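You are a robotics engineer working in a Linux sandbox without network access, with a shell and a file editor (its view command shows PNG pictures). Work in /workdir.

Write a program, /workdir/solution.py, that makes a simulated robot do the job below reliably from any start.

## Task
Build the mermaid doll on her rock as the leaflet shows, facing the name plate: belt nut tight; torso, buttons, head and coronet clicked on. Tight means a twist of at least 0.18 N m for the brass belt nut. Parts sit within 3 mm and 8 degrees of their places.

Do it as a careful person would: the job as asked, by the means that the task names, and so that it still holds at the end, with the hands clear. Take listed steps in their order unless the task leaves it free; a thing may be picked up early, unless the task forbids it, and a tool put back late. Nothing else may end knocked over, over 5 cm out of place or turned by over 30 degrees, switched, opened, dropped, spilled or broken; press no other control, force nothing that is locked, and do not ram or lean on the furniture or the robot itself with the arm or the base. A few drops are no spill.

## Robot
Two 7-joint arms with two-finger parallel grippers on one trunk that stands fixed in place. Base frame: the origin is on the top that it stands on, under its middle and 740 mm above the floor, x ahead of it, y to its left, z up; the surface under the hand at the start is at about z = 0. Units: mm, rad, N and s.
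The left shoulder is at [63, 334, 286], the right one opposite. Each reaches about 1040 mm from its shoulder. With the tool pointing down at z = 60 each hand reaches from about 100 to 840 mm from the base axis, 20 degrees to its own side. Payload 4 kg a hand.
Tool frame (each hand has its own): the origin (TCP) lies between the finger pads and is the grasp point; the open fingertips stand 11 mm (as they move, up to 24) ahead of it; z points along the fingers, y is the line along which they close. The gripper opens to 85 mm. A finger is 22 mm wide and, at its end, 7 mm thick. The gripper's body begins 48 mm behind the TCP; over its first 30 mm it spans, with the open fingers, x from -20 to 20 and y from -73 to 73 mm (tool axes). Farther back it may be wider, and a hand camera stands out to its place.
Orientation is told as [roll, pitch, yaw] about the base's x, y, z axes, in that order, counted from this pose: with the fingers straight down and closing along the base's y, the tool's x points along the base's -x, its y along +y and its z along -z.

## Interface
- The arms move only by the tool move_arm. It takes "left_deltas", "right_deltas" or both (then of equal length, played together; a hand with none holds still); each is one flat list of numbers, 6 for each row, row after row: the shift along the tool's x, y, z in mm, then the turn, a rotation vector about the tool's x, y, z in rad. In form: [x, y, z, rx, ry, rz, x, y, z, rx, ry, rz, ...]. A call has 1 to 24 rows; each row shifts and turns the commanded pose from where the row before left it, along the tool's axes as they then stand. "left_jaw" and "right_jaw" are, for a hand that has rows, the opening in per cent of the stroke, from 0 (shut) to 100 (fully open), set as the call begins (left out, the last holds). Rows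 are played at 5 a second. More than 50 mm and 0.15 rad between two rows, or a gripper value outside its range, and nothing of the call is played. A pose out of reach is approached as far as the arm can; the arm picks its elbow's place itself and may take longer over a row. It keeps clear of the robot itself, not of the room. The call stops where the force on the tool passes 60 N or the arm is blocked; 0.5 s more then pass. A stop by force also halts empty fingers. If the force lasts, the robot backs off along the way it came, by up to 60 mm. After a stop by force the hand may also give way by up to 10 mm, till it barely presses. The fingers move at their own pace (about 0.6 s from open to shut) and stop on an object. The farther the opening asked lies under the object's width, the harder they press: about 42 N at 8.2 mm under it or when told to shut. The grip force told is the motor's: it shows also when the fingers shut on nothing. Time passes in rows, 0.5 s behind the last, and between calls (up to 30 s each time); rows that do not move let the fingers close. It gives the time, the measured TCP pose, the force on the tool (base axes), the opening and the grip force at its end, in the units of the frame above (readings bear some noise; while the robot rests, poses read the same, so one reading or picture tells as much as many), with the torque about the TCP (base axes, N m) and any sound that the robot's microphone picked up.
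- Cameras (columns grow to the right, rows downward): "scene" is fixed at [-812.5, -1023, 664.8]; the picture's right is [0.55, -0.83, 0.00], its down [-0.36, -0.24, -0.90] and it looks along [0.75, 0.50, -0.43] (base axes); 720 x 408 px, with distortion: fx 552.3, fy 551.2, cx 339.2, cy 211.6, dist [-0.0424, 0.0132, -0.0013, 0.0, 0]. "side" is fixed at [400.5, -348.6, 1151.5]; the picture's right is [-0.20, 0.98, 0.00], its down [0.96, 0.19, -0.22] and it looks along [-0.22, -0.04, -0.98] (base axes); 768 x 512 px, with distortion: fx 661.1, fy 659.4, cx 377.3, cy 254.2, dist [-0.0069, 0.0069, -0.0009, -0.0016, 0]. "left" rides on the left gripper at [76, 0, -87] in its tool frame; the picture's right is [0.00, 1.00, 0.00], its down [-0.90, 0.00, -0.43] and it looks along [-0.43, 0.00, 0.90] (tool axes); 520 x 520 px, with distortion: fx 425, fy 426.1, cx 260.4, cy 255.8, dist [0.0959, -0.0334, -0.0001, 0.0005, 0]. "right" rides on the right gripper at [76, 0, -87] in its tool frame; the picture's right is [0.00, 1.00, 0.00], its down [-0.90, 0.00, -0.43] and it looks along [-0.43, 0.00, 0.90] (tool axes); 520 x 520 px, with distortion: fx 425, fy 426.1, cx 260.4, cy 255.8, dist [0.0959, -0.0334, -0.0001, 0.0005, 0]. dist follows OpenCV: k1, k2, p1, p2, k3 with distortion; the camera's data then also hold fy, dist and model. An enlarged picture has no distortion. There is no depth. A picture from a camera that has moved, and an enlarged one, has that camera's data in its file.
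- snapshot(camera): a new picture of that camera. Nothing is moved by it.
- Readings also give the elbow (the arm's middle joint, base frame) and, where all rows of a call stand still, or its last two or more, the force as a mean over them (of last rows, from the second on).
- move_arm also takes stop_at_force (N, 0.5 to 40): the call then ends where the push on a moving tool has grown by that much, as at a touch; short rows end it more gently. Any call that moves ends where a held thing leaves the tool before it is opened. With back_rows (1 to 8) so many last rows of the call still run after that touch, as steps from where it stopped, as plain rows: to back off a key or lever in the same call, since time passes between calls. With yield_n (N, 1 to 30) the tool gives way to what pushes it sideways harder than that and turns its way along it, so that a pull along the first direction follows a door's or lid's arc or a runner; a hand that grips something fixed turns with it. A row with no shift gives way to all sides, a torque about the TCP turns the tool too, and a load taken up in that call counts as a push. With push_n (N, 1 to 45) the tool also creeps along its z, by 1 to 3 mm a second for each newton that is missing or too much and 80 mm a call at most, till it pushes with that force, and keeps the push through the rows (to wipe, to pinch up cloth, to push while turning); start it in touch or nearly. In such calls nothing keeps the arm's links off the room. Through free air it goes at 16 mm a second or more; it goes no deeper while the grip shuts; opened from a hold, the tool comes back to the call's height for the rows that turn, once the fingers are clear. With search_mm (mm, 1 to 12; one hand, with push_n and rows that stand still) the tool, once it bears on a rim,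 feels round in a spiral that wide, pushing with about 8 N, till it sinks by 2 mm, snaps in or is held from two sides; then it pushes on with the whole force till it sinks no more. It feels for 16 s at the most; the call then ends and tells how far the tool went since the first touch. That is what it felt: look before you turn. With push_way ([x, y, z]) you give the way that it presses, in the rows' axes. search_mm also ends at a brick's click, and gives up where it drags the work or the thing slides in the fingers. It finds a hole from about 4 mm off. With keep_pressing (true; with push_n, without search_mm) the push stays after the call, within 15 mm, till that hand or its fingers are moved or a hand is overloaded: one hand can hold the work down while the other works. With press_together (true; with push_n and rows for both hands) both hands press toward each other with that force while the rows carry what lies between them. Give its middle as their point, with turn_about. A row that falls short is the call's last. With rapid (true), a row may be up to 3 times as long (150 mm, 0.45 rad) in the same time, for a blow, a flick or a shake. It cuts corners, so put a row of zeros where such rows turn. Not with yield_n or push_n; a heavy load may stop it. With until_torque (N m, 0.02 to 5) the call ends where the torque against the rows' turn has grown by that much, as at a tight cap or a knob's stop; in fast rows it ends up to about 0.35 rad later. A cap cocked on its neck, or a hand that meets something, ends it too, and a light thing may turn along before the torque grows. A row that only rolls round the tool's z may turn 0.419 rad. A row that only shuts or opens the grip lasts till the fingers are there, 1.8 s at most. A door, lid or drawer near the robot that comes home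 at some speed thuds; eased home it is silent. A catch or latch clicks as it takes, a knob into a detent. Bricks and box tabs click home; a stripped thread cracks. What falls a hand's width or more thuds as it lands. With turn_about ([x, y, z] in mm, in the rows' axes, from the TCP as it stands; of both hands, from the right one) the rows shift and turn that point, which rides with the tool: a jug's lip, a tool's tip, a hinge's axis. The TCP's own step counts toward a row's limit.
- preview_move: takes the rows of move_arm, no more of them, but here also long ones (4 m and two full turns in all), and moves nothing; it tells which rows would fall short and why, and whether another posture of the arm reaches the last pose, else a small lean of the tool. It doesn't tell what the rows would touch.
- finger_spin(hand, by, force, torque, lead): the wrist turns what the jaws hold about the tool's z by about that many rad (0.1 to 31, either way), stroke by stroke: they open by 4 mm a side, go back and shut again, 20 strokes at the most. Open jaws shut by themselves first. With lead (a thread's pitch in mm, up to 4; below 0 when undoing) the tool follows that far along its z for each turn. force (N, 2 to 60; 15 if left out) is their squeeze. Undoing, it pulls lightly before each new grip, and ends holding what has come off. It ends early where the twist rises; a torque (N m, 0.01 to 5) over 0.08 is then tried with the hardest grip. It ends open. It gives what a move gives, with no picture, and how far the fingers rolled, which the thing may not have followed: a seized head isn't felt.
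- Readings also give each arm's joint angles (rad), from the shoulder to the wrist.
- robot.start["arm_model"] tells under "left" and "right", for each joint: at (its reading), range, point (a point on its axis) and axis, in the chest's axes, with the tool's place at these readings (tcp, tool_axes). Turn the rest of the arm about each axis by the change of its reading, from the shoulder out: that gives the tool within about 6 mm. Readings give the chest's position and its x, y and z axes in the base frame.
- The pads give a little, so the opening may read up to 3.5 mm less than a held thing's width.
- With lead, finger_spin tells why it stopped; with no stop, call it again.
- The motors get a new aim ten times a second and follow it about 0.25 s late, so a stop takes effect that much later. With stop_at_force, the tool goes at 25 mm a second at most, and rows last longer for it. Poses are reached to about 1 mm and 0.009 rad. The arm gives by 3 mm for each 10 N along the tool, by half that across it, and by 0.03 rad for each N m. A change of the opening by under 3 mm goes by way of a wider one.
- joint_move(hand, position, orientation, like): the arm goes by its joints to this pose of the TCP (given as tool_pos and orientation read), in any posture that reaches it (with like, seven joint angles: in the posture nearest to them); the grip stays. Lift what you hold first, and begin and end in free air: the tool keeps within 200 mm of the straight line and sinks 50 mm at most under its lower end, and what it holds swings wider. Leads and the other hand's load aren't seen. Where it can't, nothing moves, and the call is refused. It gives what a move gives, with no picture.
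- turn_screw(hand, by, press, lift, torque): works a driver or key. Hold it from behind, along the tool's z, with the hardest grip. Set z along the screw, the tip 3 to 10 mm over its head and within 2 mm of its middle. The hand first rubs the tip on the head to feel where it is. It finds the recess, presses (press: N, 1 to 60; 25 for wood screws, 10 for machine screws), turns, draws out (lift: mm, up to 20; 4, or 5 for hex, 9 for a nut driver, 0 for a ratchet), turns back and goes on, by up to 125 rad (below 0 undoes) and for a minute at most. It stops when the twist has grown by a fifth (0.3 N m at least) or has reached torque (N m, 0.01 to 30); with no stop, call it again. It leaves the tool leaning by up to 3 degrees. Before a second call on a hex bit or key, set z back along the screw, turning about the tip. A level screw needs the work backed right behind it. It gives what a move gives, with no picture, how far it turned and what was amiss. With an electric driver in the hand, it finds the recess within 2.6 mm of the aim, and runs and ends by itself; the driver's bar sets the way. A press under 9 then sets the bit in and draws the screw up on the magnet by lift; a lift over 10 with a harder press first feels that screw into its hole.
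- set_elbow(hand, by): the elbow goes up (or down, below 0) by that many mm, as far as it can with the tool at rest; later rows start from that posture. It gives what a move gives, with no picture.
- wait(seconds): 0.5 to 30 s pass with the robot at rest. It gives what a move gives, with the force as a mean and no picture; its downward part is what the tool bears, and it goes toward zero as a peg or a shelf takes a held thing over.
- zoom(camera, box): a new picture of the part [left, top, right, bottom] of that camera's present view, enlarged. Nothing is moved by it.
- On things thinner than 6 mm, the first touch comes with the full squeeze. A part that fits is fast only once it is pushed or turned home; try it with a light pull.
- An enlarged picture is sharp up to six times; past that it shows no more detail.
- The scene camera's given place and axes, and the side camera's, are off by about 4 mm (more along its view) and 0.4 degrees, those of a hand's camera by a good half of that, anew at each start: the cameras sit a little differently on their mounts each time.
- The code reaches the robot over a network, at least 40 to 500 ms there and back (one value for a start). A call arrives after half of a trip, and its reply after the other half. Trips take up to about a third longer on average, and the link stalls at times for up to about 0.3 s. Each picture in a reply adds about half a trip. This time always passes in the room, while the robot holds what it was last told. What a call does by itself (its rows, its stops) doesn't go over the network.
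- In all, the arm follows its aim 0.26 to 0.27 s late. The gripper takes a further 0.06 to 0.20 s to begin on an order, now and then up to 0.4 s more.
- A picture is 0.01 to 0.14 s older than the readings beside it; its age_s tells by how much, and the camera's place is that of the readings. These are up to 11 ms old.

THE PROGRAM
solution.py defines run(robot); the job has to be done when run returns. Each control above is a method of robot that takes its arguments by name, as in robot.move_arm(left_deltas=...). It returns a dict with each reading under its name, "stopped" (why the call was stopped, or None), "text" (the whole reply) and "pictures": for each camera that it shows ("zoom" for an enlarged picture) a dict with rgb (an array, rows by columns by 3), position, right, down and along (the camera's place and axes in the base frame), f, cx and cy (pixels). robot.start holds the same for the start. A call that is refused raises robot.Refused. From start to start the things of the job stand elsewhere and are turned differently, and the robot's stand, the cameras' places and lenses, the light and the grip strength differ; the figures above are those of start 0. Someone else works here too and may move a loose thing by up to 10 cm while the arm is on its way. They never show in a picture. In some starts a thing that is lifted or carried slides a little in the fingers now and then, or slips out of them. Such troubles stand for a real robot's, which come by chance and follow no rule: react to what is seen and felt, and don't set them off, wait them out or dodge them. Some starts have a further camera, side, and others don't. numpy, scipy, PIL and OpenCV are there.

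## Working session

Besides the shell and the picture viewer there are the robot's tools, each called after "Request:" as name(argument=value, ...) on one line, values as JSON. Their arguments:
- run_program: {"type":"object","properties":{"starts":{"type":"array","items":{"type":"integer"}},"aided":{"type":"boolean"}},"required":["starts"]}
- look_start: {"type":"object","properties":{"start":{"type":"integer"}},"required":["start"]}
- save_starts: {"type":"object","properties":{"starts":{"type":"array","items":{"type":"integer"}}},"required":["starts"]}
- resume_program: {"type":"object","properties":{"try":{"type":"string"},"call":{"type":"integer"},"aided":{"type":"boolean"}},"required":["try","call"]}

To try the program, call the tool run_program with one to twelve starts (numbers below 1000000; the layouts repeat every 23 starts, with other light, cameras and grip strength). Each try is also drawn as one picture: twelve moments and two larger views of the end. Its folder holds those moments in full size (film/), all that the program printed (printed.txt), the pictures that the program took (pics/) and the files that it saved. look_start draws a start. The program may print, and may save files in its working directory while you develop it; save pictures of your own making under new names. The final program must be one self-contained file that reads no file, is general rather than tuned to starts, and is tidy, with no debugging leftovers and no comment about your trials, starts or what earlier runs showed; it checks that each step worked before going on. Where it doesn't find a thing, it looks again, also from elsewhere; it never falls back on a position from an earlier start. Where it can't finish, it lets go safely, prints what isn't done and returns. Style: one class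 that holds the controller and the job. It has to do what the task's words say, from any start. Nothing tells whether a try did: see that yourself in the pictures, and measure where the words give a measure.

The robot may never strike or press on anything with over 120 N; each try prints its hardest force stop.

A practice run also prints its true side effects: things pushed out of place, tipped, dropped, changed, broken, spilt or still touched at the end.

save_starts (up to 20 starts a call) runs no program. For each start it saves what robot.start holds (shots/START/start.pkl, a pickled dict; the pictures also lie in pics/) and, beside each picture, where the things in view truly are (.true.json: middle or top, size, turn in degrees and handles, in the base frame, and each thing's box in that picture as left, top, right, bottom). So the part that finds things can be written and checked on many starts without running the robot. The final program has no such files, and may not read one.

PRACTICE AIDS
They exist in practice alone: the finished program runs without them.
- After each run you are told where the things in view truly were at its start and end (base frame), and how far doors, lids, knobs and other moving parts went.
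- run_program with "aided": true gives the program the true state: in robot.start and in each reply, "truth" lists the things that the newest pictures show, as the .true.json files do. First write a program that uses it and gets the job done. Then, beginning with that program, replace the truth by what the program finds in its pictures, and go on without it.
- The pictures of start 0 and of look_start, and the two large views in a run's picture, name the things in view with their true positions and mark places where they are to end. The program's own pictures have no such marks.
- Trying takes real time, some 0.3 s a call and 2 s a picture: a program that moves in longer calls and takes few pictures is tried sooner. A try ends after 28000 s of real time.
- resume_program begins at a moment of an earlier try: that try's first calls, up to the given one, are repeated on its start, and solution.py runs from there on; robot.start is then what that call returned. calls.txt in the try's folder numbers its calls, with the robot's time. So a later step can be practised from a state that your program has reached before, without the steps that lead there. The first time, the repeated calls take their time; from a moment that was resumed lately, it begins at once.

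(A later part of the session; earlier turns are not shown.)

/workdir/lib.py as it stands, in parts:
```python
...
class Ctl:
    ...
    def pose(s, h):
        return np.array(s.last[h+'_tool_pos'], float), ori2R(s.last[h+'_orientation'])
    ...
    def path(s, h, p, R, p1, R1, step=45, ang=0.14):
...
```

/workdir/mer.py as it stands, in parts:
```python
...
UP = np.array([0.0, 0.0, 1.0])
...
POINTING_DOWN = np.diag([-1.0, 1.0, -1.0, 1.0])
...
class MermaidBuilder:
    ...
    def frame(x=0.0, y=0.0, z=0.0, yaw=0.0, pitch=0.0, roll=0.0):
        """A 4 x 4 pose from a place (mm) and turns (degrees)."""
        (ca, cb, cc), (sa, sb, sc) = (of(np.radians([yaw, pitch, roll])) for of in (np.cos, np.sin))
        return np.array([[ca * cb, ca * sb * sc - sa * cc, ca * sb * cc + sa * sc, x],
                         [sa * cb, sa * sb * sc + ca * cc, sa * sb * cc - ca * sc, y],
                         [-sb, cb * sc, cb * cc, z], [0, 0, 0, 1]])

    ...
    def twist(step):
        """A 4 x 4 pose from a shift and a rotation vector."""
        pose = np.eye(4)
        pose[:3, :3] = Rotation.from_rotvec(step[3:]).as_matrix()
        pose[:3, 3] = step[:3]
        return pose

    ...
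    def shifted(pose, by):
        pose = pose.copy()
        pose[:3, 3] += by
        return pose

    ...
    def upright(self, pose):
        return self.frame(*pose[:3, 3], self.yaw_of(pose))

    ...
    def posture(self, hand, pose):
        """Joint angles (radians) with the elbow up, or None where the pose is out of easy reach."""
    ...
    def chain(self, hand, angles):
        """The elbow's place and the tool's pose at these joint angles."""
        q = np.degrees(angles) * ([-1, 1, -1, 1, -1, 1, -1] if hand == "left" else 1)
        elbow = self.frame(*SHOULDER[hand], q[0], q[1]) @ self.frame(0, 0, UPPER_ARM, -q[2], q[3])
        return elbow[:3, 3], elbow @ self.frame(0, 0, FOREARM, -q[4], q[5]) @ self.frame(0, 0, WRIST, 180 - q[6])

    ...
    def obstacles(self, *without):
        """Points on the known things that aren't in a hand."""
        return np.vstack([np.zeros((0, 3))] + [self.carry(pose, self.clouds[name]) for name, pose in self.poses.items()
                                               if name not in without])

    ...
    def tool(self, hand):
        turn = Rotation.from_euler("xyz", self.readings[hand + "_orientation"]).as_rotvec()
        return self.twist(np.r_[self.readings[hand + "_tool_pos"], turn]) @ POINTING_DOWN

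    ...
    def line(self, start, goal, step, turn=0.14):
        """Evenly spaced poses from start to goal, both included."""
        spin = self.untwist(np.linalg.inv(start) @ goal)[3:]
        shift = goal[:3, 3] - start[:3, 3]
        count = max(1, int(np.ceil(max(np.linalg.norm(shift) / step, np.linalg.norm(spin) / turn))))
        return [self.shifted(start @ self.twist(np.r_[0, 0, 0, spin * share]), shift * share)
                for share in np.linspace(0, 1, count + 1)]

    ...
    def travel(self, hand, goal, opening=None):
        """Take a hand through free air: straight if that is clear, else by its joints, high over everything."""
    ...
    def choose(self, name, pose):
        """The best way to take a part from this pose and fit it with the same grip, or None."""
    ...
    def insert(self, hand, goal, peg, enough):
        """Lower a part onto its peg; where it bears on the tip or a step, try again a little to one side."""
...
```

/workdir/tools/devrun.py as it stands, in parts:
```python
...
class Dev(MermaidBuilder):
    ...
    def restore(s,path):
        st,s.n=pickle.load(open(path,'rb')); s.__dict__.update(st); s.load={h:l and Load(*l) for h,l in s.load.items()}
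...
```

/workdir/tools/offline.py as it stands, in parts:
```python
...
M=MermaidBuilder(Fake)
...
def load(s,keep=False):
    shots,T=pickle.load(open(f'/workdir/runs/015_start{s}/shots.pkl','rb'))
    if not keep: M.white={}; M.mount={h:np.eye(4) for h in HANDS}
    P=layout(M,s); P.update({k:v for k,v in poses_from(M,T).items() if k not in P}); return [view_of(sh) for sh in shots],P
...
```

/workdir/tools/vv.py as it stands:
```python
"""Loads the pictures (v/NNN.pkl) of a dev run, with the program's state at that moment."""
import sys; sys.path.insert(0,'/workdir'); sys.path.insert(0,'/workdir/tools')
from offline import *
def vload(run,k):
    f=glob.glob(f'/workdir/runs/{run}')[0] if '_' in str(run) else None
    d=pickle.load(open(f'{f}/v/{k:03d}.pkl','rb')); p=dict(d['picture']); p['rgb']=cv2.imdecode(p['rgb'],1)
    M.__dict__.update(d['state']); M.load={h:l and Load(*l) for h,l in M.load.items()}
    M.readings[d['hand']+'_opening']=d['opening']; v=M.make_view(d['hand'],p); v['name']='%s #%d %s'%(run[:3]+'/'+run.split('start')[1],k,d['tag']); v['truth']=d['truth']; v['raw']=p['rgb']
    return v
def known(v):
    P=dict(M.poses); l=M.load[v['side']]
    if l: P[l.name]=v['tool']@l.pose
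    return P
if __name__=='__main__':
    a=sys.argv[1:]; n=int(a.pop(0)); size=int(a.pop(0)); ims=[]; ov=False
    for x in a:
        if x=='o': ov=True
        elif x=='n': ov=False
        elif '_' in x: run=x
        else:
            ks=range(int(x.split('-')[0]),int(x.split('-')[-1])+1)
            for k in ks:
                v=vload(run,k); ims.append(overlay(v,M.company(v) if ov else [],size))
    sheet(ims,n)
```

Request:
run_program(starts=[1,2], aided=true)

```text
start 1: the program ran to its end; ended at 374 s after 154 calls; force stops 0; side effects: none; picture: runs/017_start1/film.png
truly, at the start (base frame, mm): display rock middle [279.0, 101.0, 88.0], turned -99.0 degrees; pink tail fin middle [172.0, 257.0, 6.0], turned -126.0 degrees; purple tail section middle [183.0, 428.0, 12.0], turned -80.0 degrees; blue tail section middle [452.0, 266.0, 12.0], turned -99.0 degrees; teal tail section middle [394.0, 346.0, 12.0], turned -99.0 degrees; green tail section middle [371.0, 264.0, 12.0], turned -99.0 degrees; yellow hip frill middle [492.0, 329.0, 5.0], turned -97.0 degrees; right doll arm middle [325.0, -118.0, 53.0], turned -111.0 degrees; left doll arm middle [299.0, -186.0, 53.0], turned -111.0 degrees; pearl necklace middle [160.0, -110.0, 12.0], turned -111.0 degrees; red yarn wig middle [222.0, -191.0, 47.0], turned -111.0 degrees; red coral middle [320.0, 357.0, 31.0], turned -99.0 degrees; felt seaweed middle [308.0, 428.0, 35.0], turned -134.0 degrees; orange starfish middle [234.0, 336.0, 7.0], turned -134.0 degrees; white sea urchin middle [537.0, 392.0, 10.0], turned -113.0 degrees; brass belt nut middle [416.0, 424.0, 6.0], turned -99.0 degrees
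truly, at the end (base frame, mm): display rock middle [309.0, 304.0, 88.0], turned -101.0 degrees; pink tail fin middle [172.0, 257.0, 6.0], turned -126.0 degrees; purple tail section middle [183.0, 428.0, 12.0], turned -80.0 degrees; blue tail section middle [452.0, 266.0, 12.0], turned -99.0 degrees; teal tail section middle [411.0, 363.0, 12.0], turned -80.0 degrees; green tail section middle [422.0, 309.0, 12.0], turned 154.0 degrees; yellow hip frill middle [492.0, 329.0, 5.0], turned -97.0 degrees; right doll arm middle [325.0, -118.0, 53.0], turned -111.0 degrees; left doll arm middle [299.0, -186.0, 53.0], turned -111.0 degrees; pearl necklace middle [160.0, -110.0, 12.0], turned -111.0 degrees; red yarn wig middle [222.0, -191.0, 47.0], turned -111.0 degrees; red coral middle [343.0, 424.0, 31.0], turned -100.0 degrees; felt seaweed middle [317.0, 228.0, 63.0], turned -101.0 degrees; orange starfish middle [295.0, 378.0, 35.0], turned -29.0 degrees; white sea urchin middle [267.0, 241.0, 38.0], turned -155.0 degrees; brass belt nut middle [416.0, 424.0, 6.0], turned -99.0 degrees
quit at coral

start 2: the program ran to its end; ended at 181 s after 73 calls; force stops 0; side effects: md urchin is still touched; picture: runs/017_start2/film.png
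truly, at the start (base frame, mm): display rock middle [208.0, -464.0, 88.0], turned -99.0 degrees; pink tail fin middle [203.0, -315.0, 6.0], turned -109.0 degrees; purple tail section middle [247.0, -166.0, 12.0], turned -101.0 degrees; blue tail section middle [381.0, -300.0, 12.0], turned -99.0 degrees; teal tail section middle [323.0, -219.0, 12.0], turned -99.0 degrees; green tail section middle [300.0, -302.0, 12.0], turned -99.0 degrees; yellow hip frill middle [393.0, -206.0, 5.0], turned -103.0 degrees; right doll arm middle [272.0, -705.0, 53.0], turned -107.0 degrees; left doll arm middle [251.0, -774.0, 53.0], turned -107.0 degrees; pearl necklace middle [107.0, -708.0, 12.0], turned -107.0 degrees; red yarn wig middle [175.0, -784.0, 47.0], turned -107.0 degrees; red coral middle [59.0, -209.0, 31.0], turned -134.0 degrees; felt seaweed middle [152.0, -97.0, 35.0], turned -80.0 degrees; orange starfish middle [161.0, -192.0, 7.0], turned -134.0 degrees; white sea urchin middle [430.0, -122.0, 10.0], turned -131.0 degrees; brass belt nut middle [347.0, -143.0, 6.0], turned -98.0 degrees
truly, at the end (base frame, mm): display rock middle [208.0, -464.0, 88.0], turned -99.0 degrees; pink tail fin middle [203.0, -315.0, 6.0], turned -109.0 degrees; purple tail section middle [247.0, -166.0, 12.0], turned -101.0 degrees; blue tail section middle [381.0, -300.0, 12.0], turned -99.0 degrees; teal tail section middle [323.0, -219.0, 12.0], turned -99.0 degrees; green tail section middle [300.0, -302.0, 12.0], turned -99.0 degrees; yellow hip frill middle [393.0, -206.0, 5.0], turned -103.0 degrees; right doll arm middle [272.0, -705.0, 53.0], turned -107.0 degrees; left doll arm middle [251.0, -774.0, 53.0], turned -107.0 degrees; pearl necklace middle [107.0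, -708.0, 12.0], turned -107.0 degrees; red yarn wig middle [175.0, -784.0, 47.0], turned -107.0 degrees; red coral middle [59.0, -209.0, 31.0], turned -134.0 degrees; felt seaweed middle [152.0, -97.0, 35.0], turned -80.0 degrees; orange starfish middle [161.0, -192.0, 7.0], turned -134.0 degrees; white sea urchin middle [431.0, -123.0, 344.0], turned -131.0 degrees; brass belt nut middle [347.0, -143.0, 6.0], turned -98.0 degrees
quit at urchin
```

```bash
cd /workdir; grep -v 'examine.*survey' runs/017_start1/log.txt | tail -n +17| cut -c1-220; echo; tail -n +19 runs/017_start2/log.txt | cut -c1-220
```

```text
[34 68s]  examine #18 l nut 0.59 [417.  423.3  -0. ] 0 d [-0.9  0.4 -0.   0.  -0.   0. ]
[37 91s]  examine #20 l tray 0.35 [ 237.2 -117.7    0. ] 69 d [-0.4  4.   0.  -0.   0.  -3. ]
[37 91s]  recognise tray True [34.8 18.9 14.6  1.8 53.4  1.6]
[50 134s]  calibrate right 0.64 [-0.1  0.8  1.7 -4.5  1.4  0.8] [278.9 100.7] -99.2
[50 134s] == urchin real 163 cpu 25
[50 134s]  grasp urchin left cost 8 tilt -0 w 30
[55 157s]  examine #25 l urchin 0.56 [537.7 391.9  -0. ] 0 d [-0.5  1.   0.  -0.   0.   0. ]
[57 162s]  examine #26 l urchin 0.63 [537.4 391.7   0. ] -0 d [-0.3 -0.1  0.   0.  -0.  -0. ]
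[60 166s]  load #27 0.53/0.57 [ 0.   0.2  0.   0.  -0.1  0. ] w 29.6 to seat 
[64 176s]  doll #28 0.79 [-0.2  0.5  0.  -0.  -0.   0.2]
[65 176s]  peg #29 [78.7 73.5] [-0.1  0.  -0.  -0.  -0.  -0. ]
[66 176s]  load #30 0.70/0.70 [-0.  -0.   0.  -0.  -0.1  0. ] w 29.6 to seat [-0.2 -0.3 47.1]
[68 180s]  load #31 0.79/0.80 [ 0.   0.   0.   0.  -0.1  0. ] w 29.6 to seat [-0.8  0.1 24.6]
[70 183s]  load #32 0.80/0.81 [-0.  0.  0.  0. -0. -0.] w 29.6 to seat [ 0.1  0.5 14.1]
[71 188s]    ['lower'] move_arm stopped in row 14 (left hand): FORCE  F [0.6 1.6 0.7] w 29.6 z 52.4
[71 188s]  lower left -0.0 of 10 F [0.6 1.6 0.7]
[75 194s]  doll #33 0.92 [ 0.  0.  0.  0. -0. -0.]
[76 194s]  INSPECT #34 urchin 0.88 height 0.0 lean 0.0 turn 0.0 xy [ 0.  -0.1]
[76 194s] == starfish real 240 cpu 28
[76 194s]  grasp starfish right cost 10 tilt -0 w 40
[83 221s]  examine #35 r starfish 0.74 [234.9 337.7   0. ] 10 d [ 0.1  0.7  0.   0.  -0.  -0. ]
[85 225s]  examine #36 r starfish 0.71 [234.9 337.6   0. ] 10 d [-0.1 -0.   0.   0.  -0.  -0.2]
[87 230s] Setback: the fingers did not shut on the starfish.
[89 236s] == starfish real 281 cpu 29
[89 236s]  grasp starfish right cost 7 tilt -0 w 40
[90 238s] Setback: the right hand fell short.
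[92 243s] == starfish real 286 cpu 29
[92 243s]  grasp starfish right cost 7 tilt -0 w 40
[96 257s]  examine #37 r starfish 0.71 [232.1 343.8   0. ] 5 d [-1.7  6.5  0.  -0.   0.  -4.2]
[98 262s]  examine #38 r starfish 0.70 [231.5 344.    0. ] 6 d [-0.6  0.2  0.  -0.   0.   0.2]
[98 262s] Setback: the starfish has moved.
[100 268s] == starfish real 313 cpu 30
[100 268s]  grasp starfish right cost 7 tilt -0 w 40
[102 270s]  examine #39 r starfish 0.71 [232.  343.7   0. ] 5 d [ 0.5 -0.3  0.  -0.   0.  -0. ]
[104 274s]  examine #40 r starfish 0.68 [231.9 343.5   0. ] 5 d [-0.1 -0.2  0.   0.   0.  -0. ]
[107 280s]  load #41 0.66/0.67 [ 0.5  0.1 -0.  -0.3  0.   0.1] w 40.2 to seat 
[113 296s]  doll #42 0.79 [ 0.1 -0.5 -0.   0.   0.  -0.1]
[114 296s]  peg #43 [78.8 68.8] [-0.  0. -0. -0. -0. -0.]
[115 296s]  load #44 0.79/0.83 [ 0.  -0.  -0.  -0.  -0.1 -0.1] w 40.2 to seat [ 1.1 -0.5 39.9]
[117 300s]  load #45 0.79/0.83 [ 0.  -0.  -0.   0.  -0.2 -0.1] w 40.2 to seat [-0.9  0.5 22.2]
[119 303s]  load #46 0.78/0.83 [-0.   0.  -0.  -0.1 -0.1  0. ] w 40.2 to seat [-0.4 -1.  12.4]
[120 307s]  lower left 0.0 of 10 F [ 0.2 -1.3  0.2]
[124 312s]  doll #47 0.83 [ 0.2 -0.3 -0.   0.   0.   0.6]
[125 312s]  INSPECT #48 starfish 0.86 height 1.0 lean 0.5 turn -0.9 xy [0.7 1.1]
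[125 312s] == seaweed real 381 cpu 32
[125 312s]  grasp seaweed right cost 17 tilt -24 w 21
[127 318s]  examine #49 r seaweed 0.55 [309.2 428.3   0. ] -131 d [ 0.2 -0.3  0.  -0.   0.   2.7]
[129 323s]  examine #50 r seaweed 0.54 [309.  428.1   0. ] -135 d [ 0.2 -0.  -0.   0.   0.  -3.9]
[132 328s]  load #51 0.24/0.51 [-0.   0.7  1.5 -3.7  1.5 -5.3] w 21.3 to seat 
[138 341s]  doll #52 0.51 [-0.5  0.6  0.  -0.  -0.  -0.6]
[139 341s]  peg #53 [50.7 49.4] [ 0.  -0.1 -0.   0.  -0.  -0. ]
[140 341s]  load #54 0.11/0.44 [ 1.4 -0.1  1.5  1.6  7.1 -0.4] w 20.9 to seat [ 1.2 -0.  79.9]
[142 347s]  load #55 0.48/0.48 [-0.   0.   0.   0.1  0.  -0.4] w 20.9 to seat [-1.5  0.5 20.4]
[144 350s]  load #56 0.48/0.48 [ 0.   0.   0.   0.   0.  -0.2] w 20.9 to seat [-0.4  1.  14. ]
[145 355s]  lower left -1.6 of 10 F [ 0.8 -2.7  0.9]
[149 360s]  doll #57 0.52 [ 0.4 -0.2  0.  -0.  -0.  -0.3]
[150 360s]  INSPECT #58 seaweed 0.55 height -0.2 lean 0.7 turn 4.4 xy [0.4 0. ]
[150 360s] == coral real 453 cpu 37
[150 360s]  grasp coral right cost 12 tilt -12 w 21
[152 367s]  examine #59 r coral 0.00 [320.1 358.3   0. ] -100 d [-0.8 -0.3 -0.   0.  -0.  -0.5]
[152 367s] Setback: the coral is not where it was.
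[154 373s] QUIT
[154 373s] END real 467 cpu 38

[36 70s]  examine #20 r green tail section 0.73 [ 299.8 -302.     0. ] -0 d [ 0.8 -1.1  0.  -0.  -0.  -0. ]
[37 70s]  examine #21 r frill 0.61 [ 394.6 -205.6    0. ] -0 d [ 1.1 -0.4  0.   0.  -0.  -0. ]
[38 70s]  examine #22 r nut 0.65 [ 347.3 -143.1    0. ] -0 d [ 0.4 -0.1  0.  -0.   0.  -0. ]
[41 92s]  examine #24 r tray 0.41 [ 185.6 -709.9    0. ] 73 d [-3.   5.6  0.   0.   0.   1.1]
[41 92s]  recognise tray True [41.4 41.5 17.2  1.6 50.9  2.1]
[54 134s]  calibrate left 0.65 [-0.1 -0.6 -0.5 -1.1 -2.3  0.7] [ 208.2 -464.1] -99.1
[54 134s] == urchin real 166 cpu 27
[54 134s]  grasp urchin right cost 19 tilt 12 w 30
[60 160s]  examine #29 r urchin 0.51 [ 429.5 -120.3   -0. ] 0 d [-1.1  1.1  0.   0.   0.   0. ]
[62 164s]  examine #30 r urchin 0.57 [ 429.7 -120.4    0. ] 0 d [ 0.2 -0.2  0.  -0.   0.  -0. ]
[65 169s]  load #31 0.50/0.53 [ 0.3  0.2  0.   0.  -0.2  0. ] w 29.5 to seat 
[68 175s] Setback: the right arm can't swing there: it found no way there; nothing moved.
[69 180s] == urchin real 214 cpu 29
[69 180s] Setback: the right arm can't swing there: it found no way there; nothing moved.
[69 180s] == urchin real 216 cpu 29
[69 180s] Setback: the right arm can't swing there: it found no way there; nothing moved.
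[69 180s] == urchin real 218 cpu 30
[69 180s] Setback: the right arm can't swing there: it found no way there; nothing moved.
[69 180s] QUIT
[69 180s] END real 219 cpu 30
```

View /workdir/runs/017_start1/film.png

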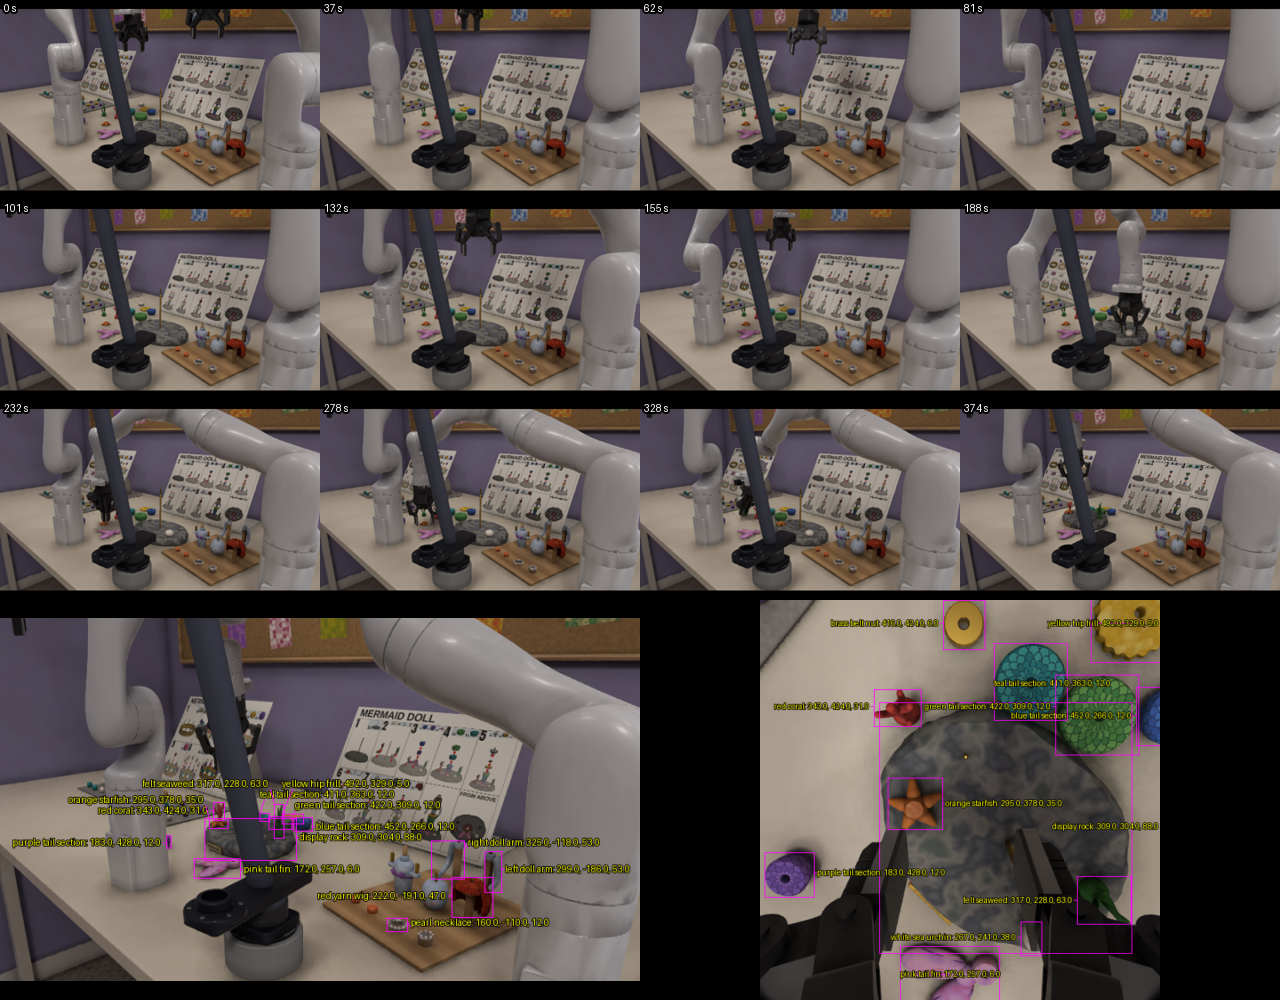

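```bash
cd /workdir; tail -n 12 runs/017_start1/calls.txt | cut -c1-1200; ls runs/017_start1 runs/017_start1/film; python3 tools/vv.py 4 380 017_start1 o 49-59 41
```

```text
143 350.1 s move_arm
144 350.5 s zoom
145 354.8 s move_arm
146 356.2 s move_arm
147 358.1 s move_arm
148 360.1 s move_arm
149 360.5 s zoom
150 361.2 s zoom
151 367.1 s move_arm
152 367.6 s zoom
153 369.6 s move_arm
154 373.3 s move_arm
runs/017_start1:
__pycache__
calls.txt
film
film.png
log.txt
mer_used.py
pics
printed.txt
solution.py
state_coral_150.pkl
state_seaweed_125.pkl
state_starfish_100.pkl
state_starfish_76.pkl
state_starfish_89.pkl
state_starfish_92.pkl
state_urchin_50.pkl
v

runs/017_start1/film:
00_0s.png
01_37s.png
02_62s.png
03_81s.png
04_101s.png
05_132s.png
06_155s.png
07_188s.png
08_232s.png
09_278s.png
10_328s.png
11_374s.png
```

View /tmp/g.png

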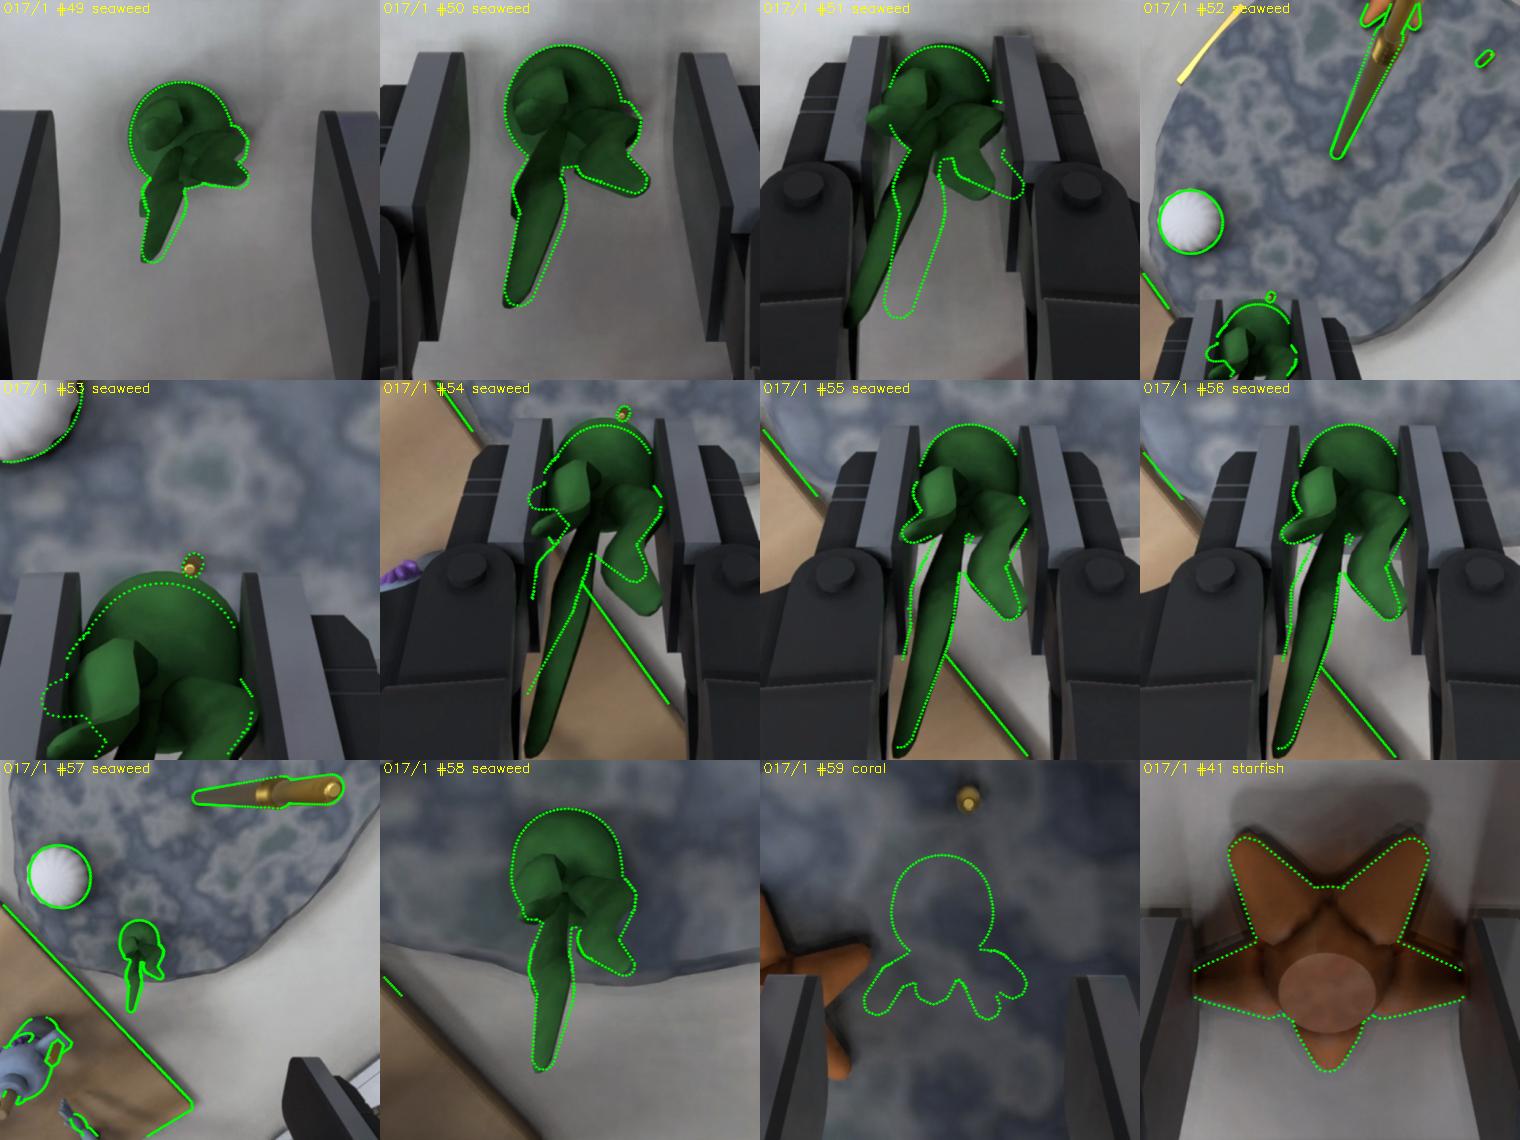

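```bash
cd /workdir; cat > /tmp/t6.py <<'E'
import sys; sys.path.insert(0,'/workdir/tools')
from vv import *
st,n=pickle.load(open('runs/017_start1/state_coral_150.pkl','rb')); M.__dict__.update(st)
c=M.choose('coral',M.poses['coral']); goal=M.shifted(M.upright(M.poses['coral'])@c.grip,UP*70); start=M.aim['right']
print(start,goal,sep='\n'); M.is_upright=lambda h:True; M.readings['right_opening']=85
def mv(hand,*goals,**k):
    print('move',[g[:3,3] for g in goals],k); pts=M.obstacles()
    for a,b in zip((start,)+goals,goals):
        for p in M.line(a,b,20)[1:]: print(p[:3,3],'%.0f %.0f'%(M.gap(hand,p,85,pts),M.gap(hand,p,33,pts)),np.round(M.posture(hand,p),1))
    raise SystemExit
M.move=mv; M.travel('right',goal,33)
E
python3 /tmp/t6.py
```

```text
[[ -0.5   0.9   0.  292.4]
 [  0.9   0.5   0.   21.6]
 [ -0.   -0.   -1.  158.9]
 [  0.    0.    0.    1. ]]
[[  0.8   0.6   0.2 318.4]
 [  0.6  -0.8   0.1 356.2]
 [  0.2   0.   -1.   97.7]
 [  0.    0.    0.    1. ]]
move [array([292.4,  21.6, 158.9]), array([318.4, 356.2, 158.9]), array([318.4, 356.2,  97.7])] {'opening': 33, 'rest': 2}
[292.4  21.6 158.9] 30 30 [1.  0.4 0.  1.8 0.  0.9 1.1]
[293.9  41.3 158.9] 30 30 [1.  0.5 0.  1.8 0.  0.9 1. ]
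[295.5  61.  158.9] 30 27 [1.  0.5 0.  1.7 0.  0.9 0.9]
[297.   80.6 158.9] 30 6 [1.  0.5 0.  1.7 0.  0.9 0.8]
[298.5 100.3 158.9] 20 -3 [1.1 0.5 0.  1.6 0.  0.9 0.7]
[300.1 120.  158.9] 18 -4 [1.1 0.6 0.  1.6 0.  0.9 0.6]
[301.6 139.7 158.9] 27 17 [1.1 0.6 0.  1.5 0.  0.9 0.5]
[303.1 159.4 158.9] 30 30 [1.1 0.6 0.  1.5 0.  0.9 0.4]
[304.7 179.1 158.9] 30 30 [1.1 0.7 0.  1.4 0.  1.  0.3]
[306.2 198.8 158.9] 30 30 [1.1 0.7 0.  1.4 0.  1.  0.2]
[307.7 218.4 158.9] 30 30 [1.2 0.7 0.  1.3 0.  1.  0.1]
[309.2 238.1 158.9] 30 30 [ 1.2  0.8  0.   1.2  0.   1.  -0.1]
[310.8 257.8 158.9] 30 30 [ 1.2  0.8  0.   1.1  0.1  1.1 -0.2]
[312.3 277.5 158.9] 30 30 [ 1.2  0.8  0.   1.1  0.1  1.1 -0.3]
[313.8 297.2 158.9] 30 30 [ 1.2  0.9  0.   1.   0.1  1.1 -0.4]
[315.4 316.9 158.9] 30 30 [ 1.2  0.9  0.   0.9  0.1  1.2 -0.5]
[316.9 336.5 158.9] 30 30 [ 1.2  1.   0.   0.7  0.1  1.2 -0.6]
[318.4 356.2 158.9] 30 30 [ 1.3  1.1  0.   0.6  0.1  1.3 -0.7]
[318.4 356.2 143.6] 30 30 [ 1.3  1.1  0.   0.6  0.1  1.3 -0.7]
[318.4 356.2 128.3] 30 30 [ 1.3  1.1  0.   0.7  0.1  1.2 -0.7]
[318.4 356.2 113. ] 30 30 [ 1.3  1.1  0.   0.7  0.1  1.2 -0.7]
[318.4 356.2  97.7] 30 30 [ 1.3  1.1  0.   0.7  0.1  1.2 -0.7]
```

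```bash
cd /workdir; python3 tools/vv.py 4 380 017_start1 o 35-41 48; cat > /tmp/t7.py <<'E'
import sys; sys.path.insert(0,'/workdir/tools')
from vv import *
for k in (27,41,51):
    v=vload('017_start1',k); print(k,v['tool'][:3,3],M.aim[v['side']][:3,3],M.load[v['side']].pose[:3,3])
st,n=pickle.load(open('runs/017_start2/state_urchin_69.pkl','rb')); M.__dict__.update(st); M.load={h:l and Load(*l) for h,l in M.load.items()}
M.is_upright=lambda h:True; M.readings['right_opening']=30; M.use=lambda h:None
def call(c,**a):
    print(c,a); q0=M.posture('right',M.aim['right']); print(q0,M.aim['right'])
    for q in np.linspace(q0,a['like'],8): print(M.chain('right',q)[1][:3,3])
    raise SystemExit
M.call=call; M.move=lambda h,*g,**k:(print('move',[x[:3,3] for x in g]),M.aim.__setitem__(h,g[-1]),{'stopped':None})[-1]
M.put('right')
E
python3 /tmp/t7.py
```

```text
27 [537.9 391.8  24.5] [537.4 391.7  25.4] [ 0.3  0.  24.4]
41 [228.  340.3  23.8] [228.2 340.2  24.3] [ 4.9  0.2 23.5]
51 [308.3 423.3  27.8] [309.  423.2  28.3] [-7.2  0.1 27.1]
move [array([ 430.4, -124.3,  360.4]), array([ 168.6, -530.7,  360.4]), array([ 168.6, -530.7,   93.7])]Traceback (most recent call last):
  File "/tmp/t7.py", line 12, in <module>
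    M.put('right')
    ~~~~~^^^^^^^^^
  File "/workdir/mer.py", line 1283, in put
    self.travel(hand, self.shifted(tool, UP * self.sight_height(name, tool)))
    ~~~~~~~~~~~^^^^^^^^^^^^^^^^^^^^^^^^^^^^^^^^^^^^^^^^^^^^^^^^^^^^^^^^^^^^^^
  File "/workdir/mer.py", line 789, in travel
    return self.arrive(hand, goal, self.move(hand, *way, opening=opening, rest=2))
           ~~~~~~~~~~~^^^^^^^^^^^^^^^^^^^^^^^^^^^^^^^^^^^^^^^^^^^^^^^^^^^^^^^^^^^^
  File "/workdir/mer.py", line 812, in arrive
    raise Setback("the %s hand fell short" % hand)
mer.Setback: the right hand fell short
```

View /tmp/g.png

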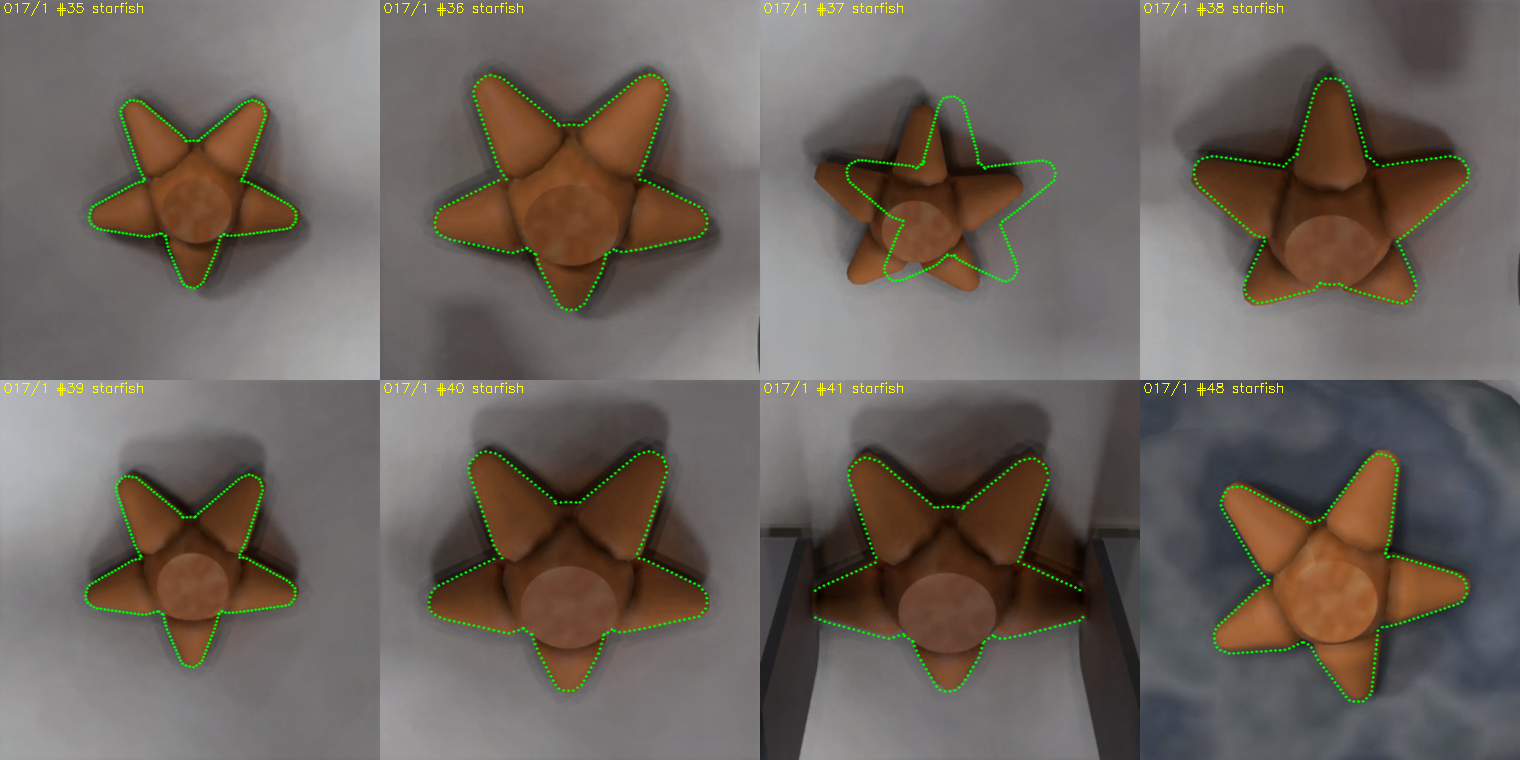

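```bash
cd /workdir; sed -i 's/M.is_upright=lambda h:True/M.is_upright=lambda h:False/' /tmp/t7.py; python3 /tmp/t7.py | tail -16; sed -n 55,73p runs/017_start2/calls.txt
```

```text
27 [537.9 391.8  24.5] [537.4 391.7  25.4] [ 0.3  0.  24.4]
41 [228.  340.3  23.8] [228.2 340.2  24.3] [ 4.9  0.2 23.5]
51 [308.3 423.3  27.8] [309.  423.2  28.3] [-7.2  0.1 27.1]
joint_move {'hand': 'right', 'position': [168.5762020517242, -530.7200463711005, 290.0], 'orientation': [0.0003369553839063233, -0.21018229668892285, 1.9361469062773384], 'like': [-1.103333588126647, -0.0011719070538425136, 0.0, 1.9435221123110946, 0.0, 1.4083952485516824, -0.09987933885264089]}
[ 0.4  0.2  0.   1.5 -0.2  1.3 -2.2] [[  -0.3   -1.     0.1  430.4]
 [  -0.9    0.3    0.2 -124.3]
 [  -0.2    0.    -1.   360.4]
 [   0.     0.     0.     1. ]]
[ 430.4 -124.3  360.4]
[ 440.9 -218.6  348.1]
[ 428.8 -307.6  336.6]
[ 397.  -386.2  325.7]
[ 349.6 -450.2  315.6]
[ 291.3 -496.9  306.3]
[ 227.2 -524.7  297.7]
[ 162.8 -533.6  289.9]
55 138.6 s move_arm
56 151.0 s joint_move
57 152.4 s move_arm
58 158.6 s move_arm
59 159.9 s move_arm
60 160.3 s zoom
61 164.1 s move_arm
62 164.5 s zoom
63 167.4 s move_arm
64 168.9 s move_arm
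65 169.3 s zoom
66 171.7 s move_arm
67 173.2 s move_arm
68 175.4 s move_arm
69 179.5 s move_arm
```

View /workdir/runs/017_start2/film.png

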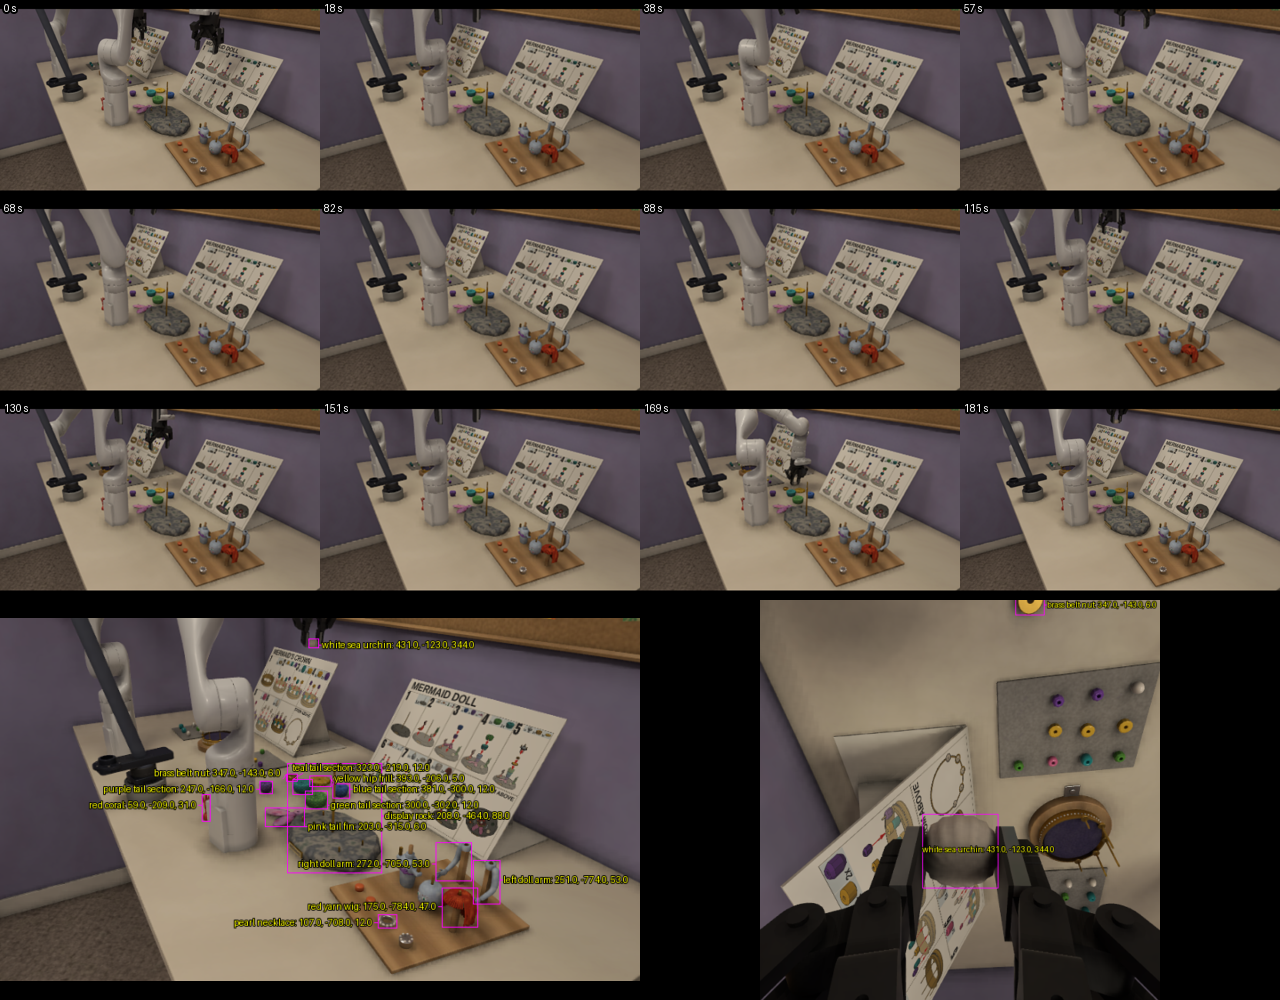

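```bash
cd /workdir; cat > solution.py <<'E'
import sys; sys.path.insert(0,'/workdir/tools')
from devrun import *
def run(robot):
    s=Dev(robot); s.restore('/workdir/runs/017_start2/state_urchin_69.pkl'); h='right'; s.aim[h]=s.tool(h)
    q0=np.array(s.readings['right_joint angles']); print(q0.round(2),s.posture(h,s.tool(h)))
    q1=np.array([-1.1033,-0.001,0,1.9435,0,1.408,-0.1]); home=s.tool(h)
    def jm(T,like,tag):
        o=Rotation.from_matrix((T@POINTING_DOWN)[:3,:3]).as_euler('xyz')
        try:
            t=s.readings['time']; r=s.call('joint_move',hand=h,position=T[:3,3].tolist(),orientation=o.tolist(),**({'like':list(like)} if like is not None else {})); print(tag,'ok %.1f'%(r['time']-t),np.round(r['right_joint angles'],2).tolist()); return True
        except robot.Refused as e: print(tag,e)
    T1=s.frame(168.6,-530.7,290)@s.twist(np.r_[0,0,0,Rotation.from_euler('xyz',[0,-0.2102,1.9361]).as_rotvec()])@POINTING_DOWN
    qs=s.posture(h,home)
    for tag,T,like in (('same',T1,q1),('nolike',T1,None),('higher',s.shifted(T1,UP*90),q1)):
        if jm(T,like,tag): jm(home,qs,'back')
    for k in (0.25,0.5,0.75,1):
        q=qs+(q1-qs)*k; jm(s.chain(h,q)[1],q,'hop %.2f'%k)
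    jm(home,qs,'back')
E
```

```text
(no output)
```

Request:
resume_program(try="017_start2", call=68)

```text
start 2: the program ran to its end; ended at 205 s after 9 calls; force stops 0; side effects: md urchin is still touched; picture: runs/018_start2/film.png
truly, at the start (base frame, mm): display rock middle [208.0, -464.0, 88.0], turned -99.0 degrees; pink tail fin middle [203.0, -315.0, 6.0], turned -109.0 degrees; purple tail section middle [247.0, -166.0, 12.0], turned -101.0 degrees; blue tail section middle [381.0, -300.0, 12.0], turned -99.0 degrees; teal tail section middle [323.0, -219.0, 12.0], turned -99.0 degrees; green tail section middle [300.0, -302.0, 12.0], turned -99.0 degrees; yellow hip frill middle [393.0, -206.0, 5.0], turned -103.0 degrees; right doll arm middle [272.0, -705.0, 53.0], turned -107.0 degrees; left doll arm middle [251.0, -774.0, 53.0], turned -107.0 degrees; pearl necklace middle [107.0, -708.0, 12.0], turned -107.0 degrees; red yarn wig middle [175.0, -784.0, 47.0], turned -107.0 degrees; red coral middle [59.0, -209.0, 31.0], turned -134.0 degrees; felt seaweed middle [152.0, -97.0, 35.0], turned -80.0 degrees; orange starfish middle [161.0, -192.0, 7.0], turned -134.0 degrees; white sea urchin middle [430.0, -122.0, 10.0], turned -131.0 degrees; brass belt nut middle [347.0, -143.0, 6.0], turned -98.0 degrees
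truly, at the end (base frame, mm): display rock middle [208.0, -464.0, 88.0], turned -99.0 degrees; pink tail fin middle [203.0, -315.0, 6.0], turned -109.0 degrees; purple tail section middle [247.0, -166.0, 12.0], turned -101.0 degrees; blue tail section middle [381.0, -300.0, 12.0], turned -99.0 degrees; teal tail section middle [323.0, -219.0, 12.0], turned -99.0 degrees; green tail section middle [300.0, -302.0, 12.0], turned -99.0 degrees; yellow hip frill middle [393.0, -206.0, 5.0], turned -103.0 degrees; right doll arm middle [272.0, -705.0, 53.0], turned -107.0 degrees; left doll arm middle [251.0, -774.0, 53.0], turned -107.0 degrees; pearl necklace middle [107.0, -708.0, 12.0], turned -107.0 degrees; red yarn wig middle [175.0, -784.0, 47.0], turned -107.0 degrees; red coral middle [59.0, -209.0, 31.0], turned -134.0 degrees; felt seaweed middle [152.0, -97.0, 35.0], turned -80.0 degrees; orange starfish middle [161.0, -192.0, 7.0], turned -134.0 degrees; white sea urchin middle [430.0, -119.0, 274.0], turned -134.0 degrees; brass belt nut middle [347.0, -143.0, 6.0], turned -98.0 degrees
[-1.9 -0.7 -1.5  1.7 -0.9  1.6 -1.4] [ 0.4  0.2  0.   1.7 -0.2  1.1 -2.1]
same it found no way there; nothing moved
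nolike it found no way there; nothing moved
higher ok 9.9 [-1.1, -0.05, 0.01, 1.7, -0.02, 1.71, -0.09]
back ok 6.9 [0.36, 0.21, -0.03, 1.71, -0.19, 1.1, -2.14]
hop 0.25 ok 2.6 [0.02, 0.16, 0.01, 1.76, -0.15, 1.19, -1.63]
hop 0.50 ok 2.6 [-0.33, 0.1, 0.03, 1.82, -0.1, 1.26, -1.12]
hop 0.75 ok 2.5 [-0.55, 0.05, 0.19, 1.89, -0.05, 1.33, -0.6]
hop 1.00 ok 2.6 [-0.74, -0.01, 0.37, 1.95, 0.01, 1.41, -0.11]
back ok 6.9 [0.36, 0.2, -0.02, 1.71, -0.2, 1.1, -2.14]
```

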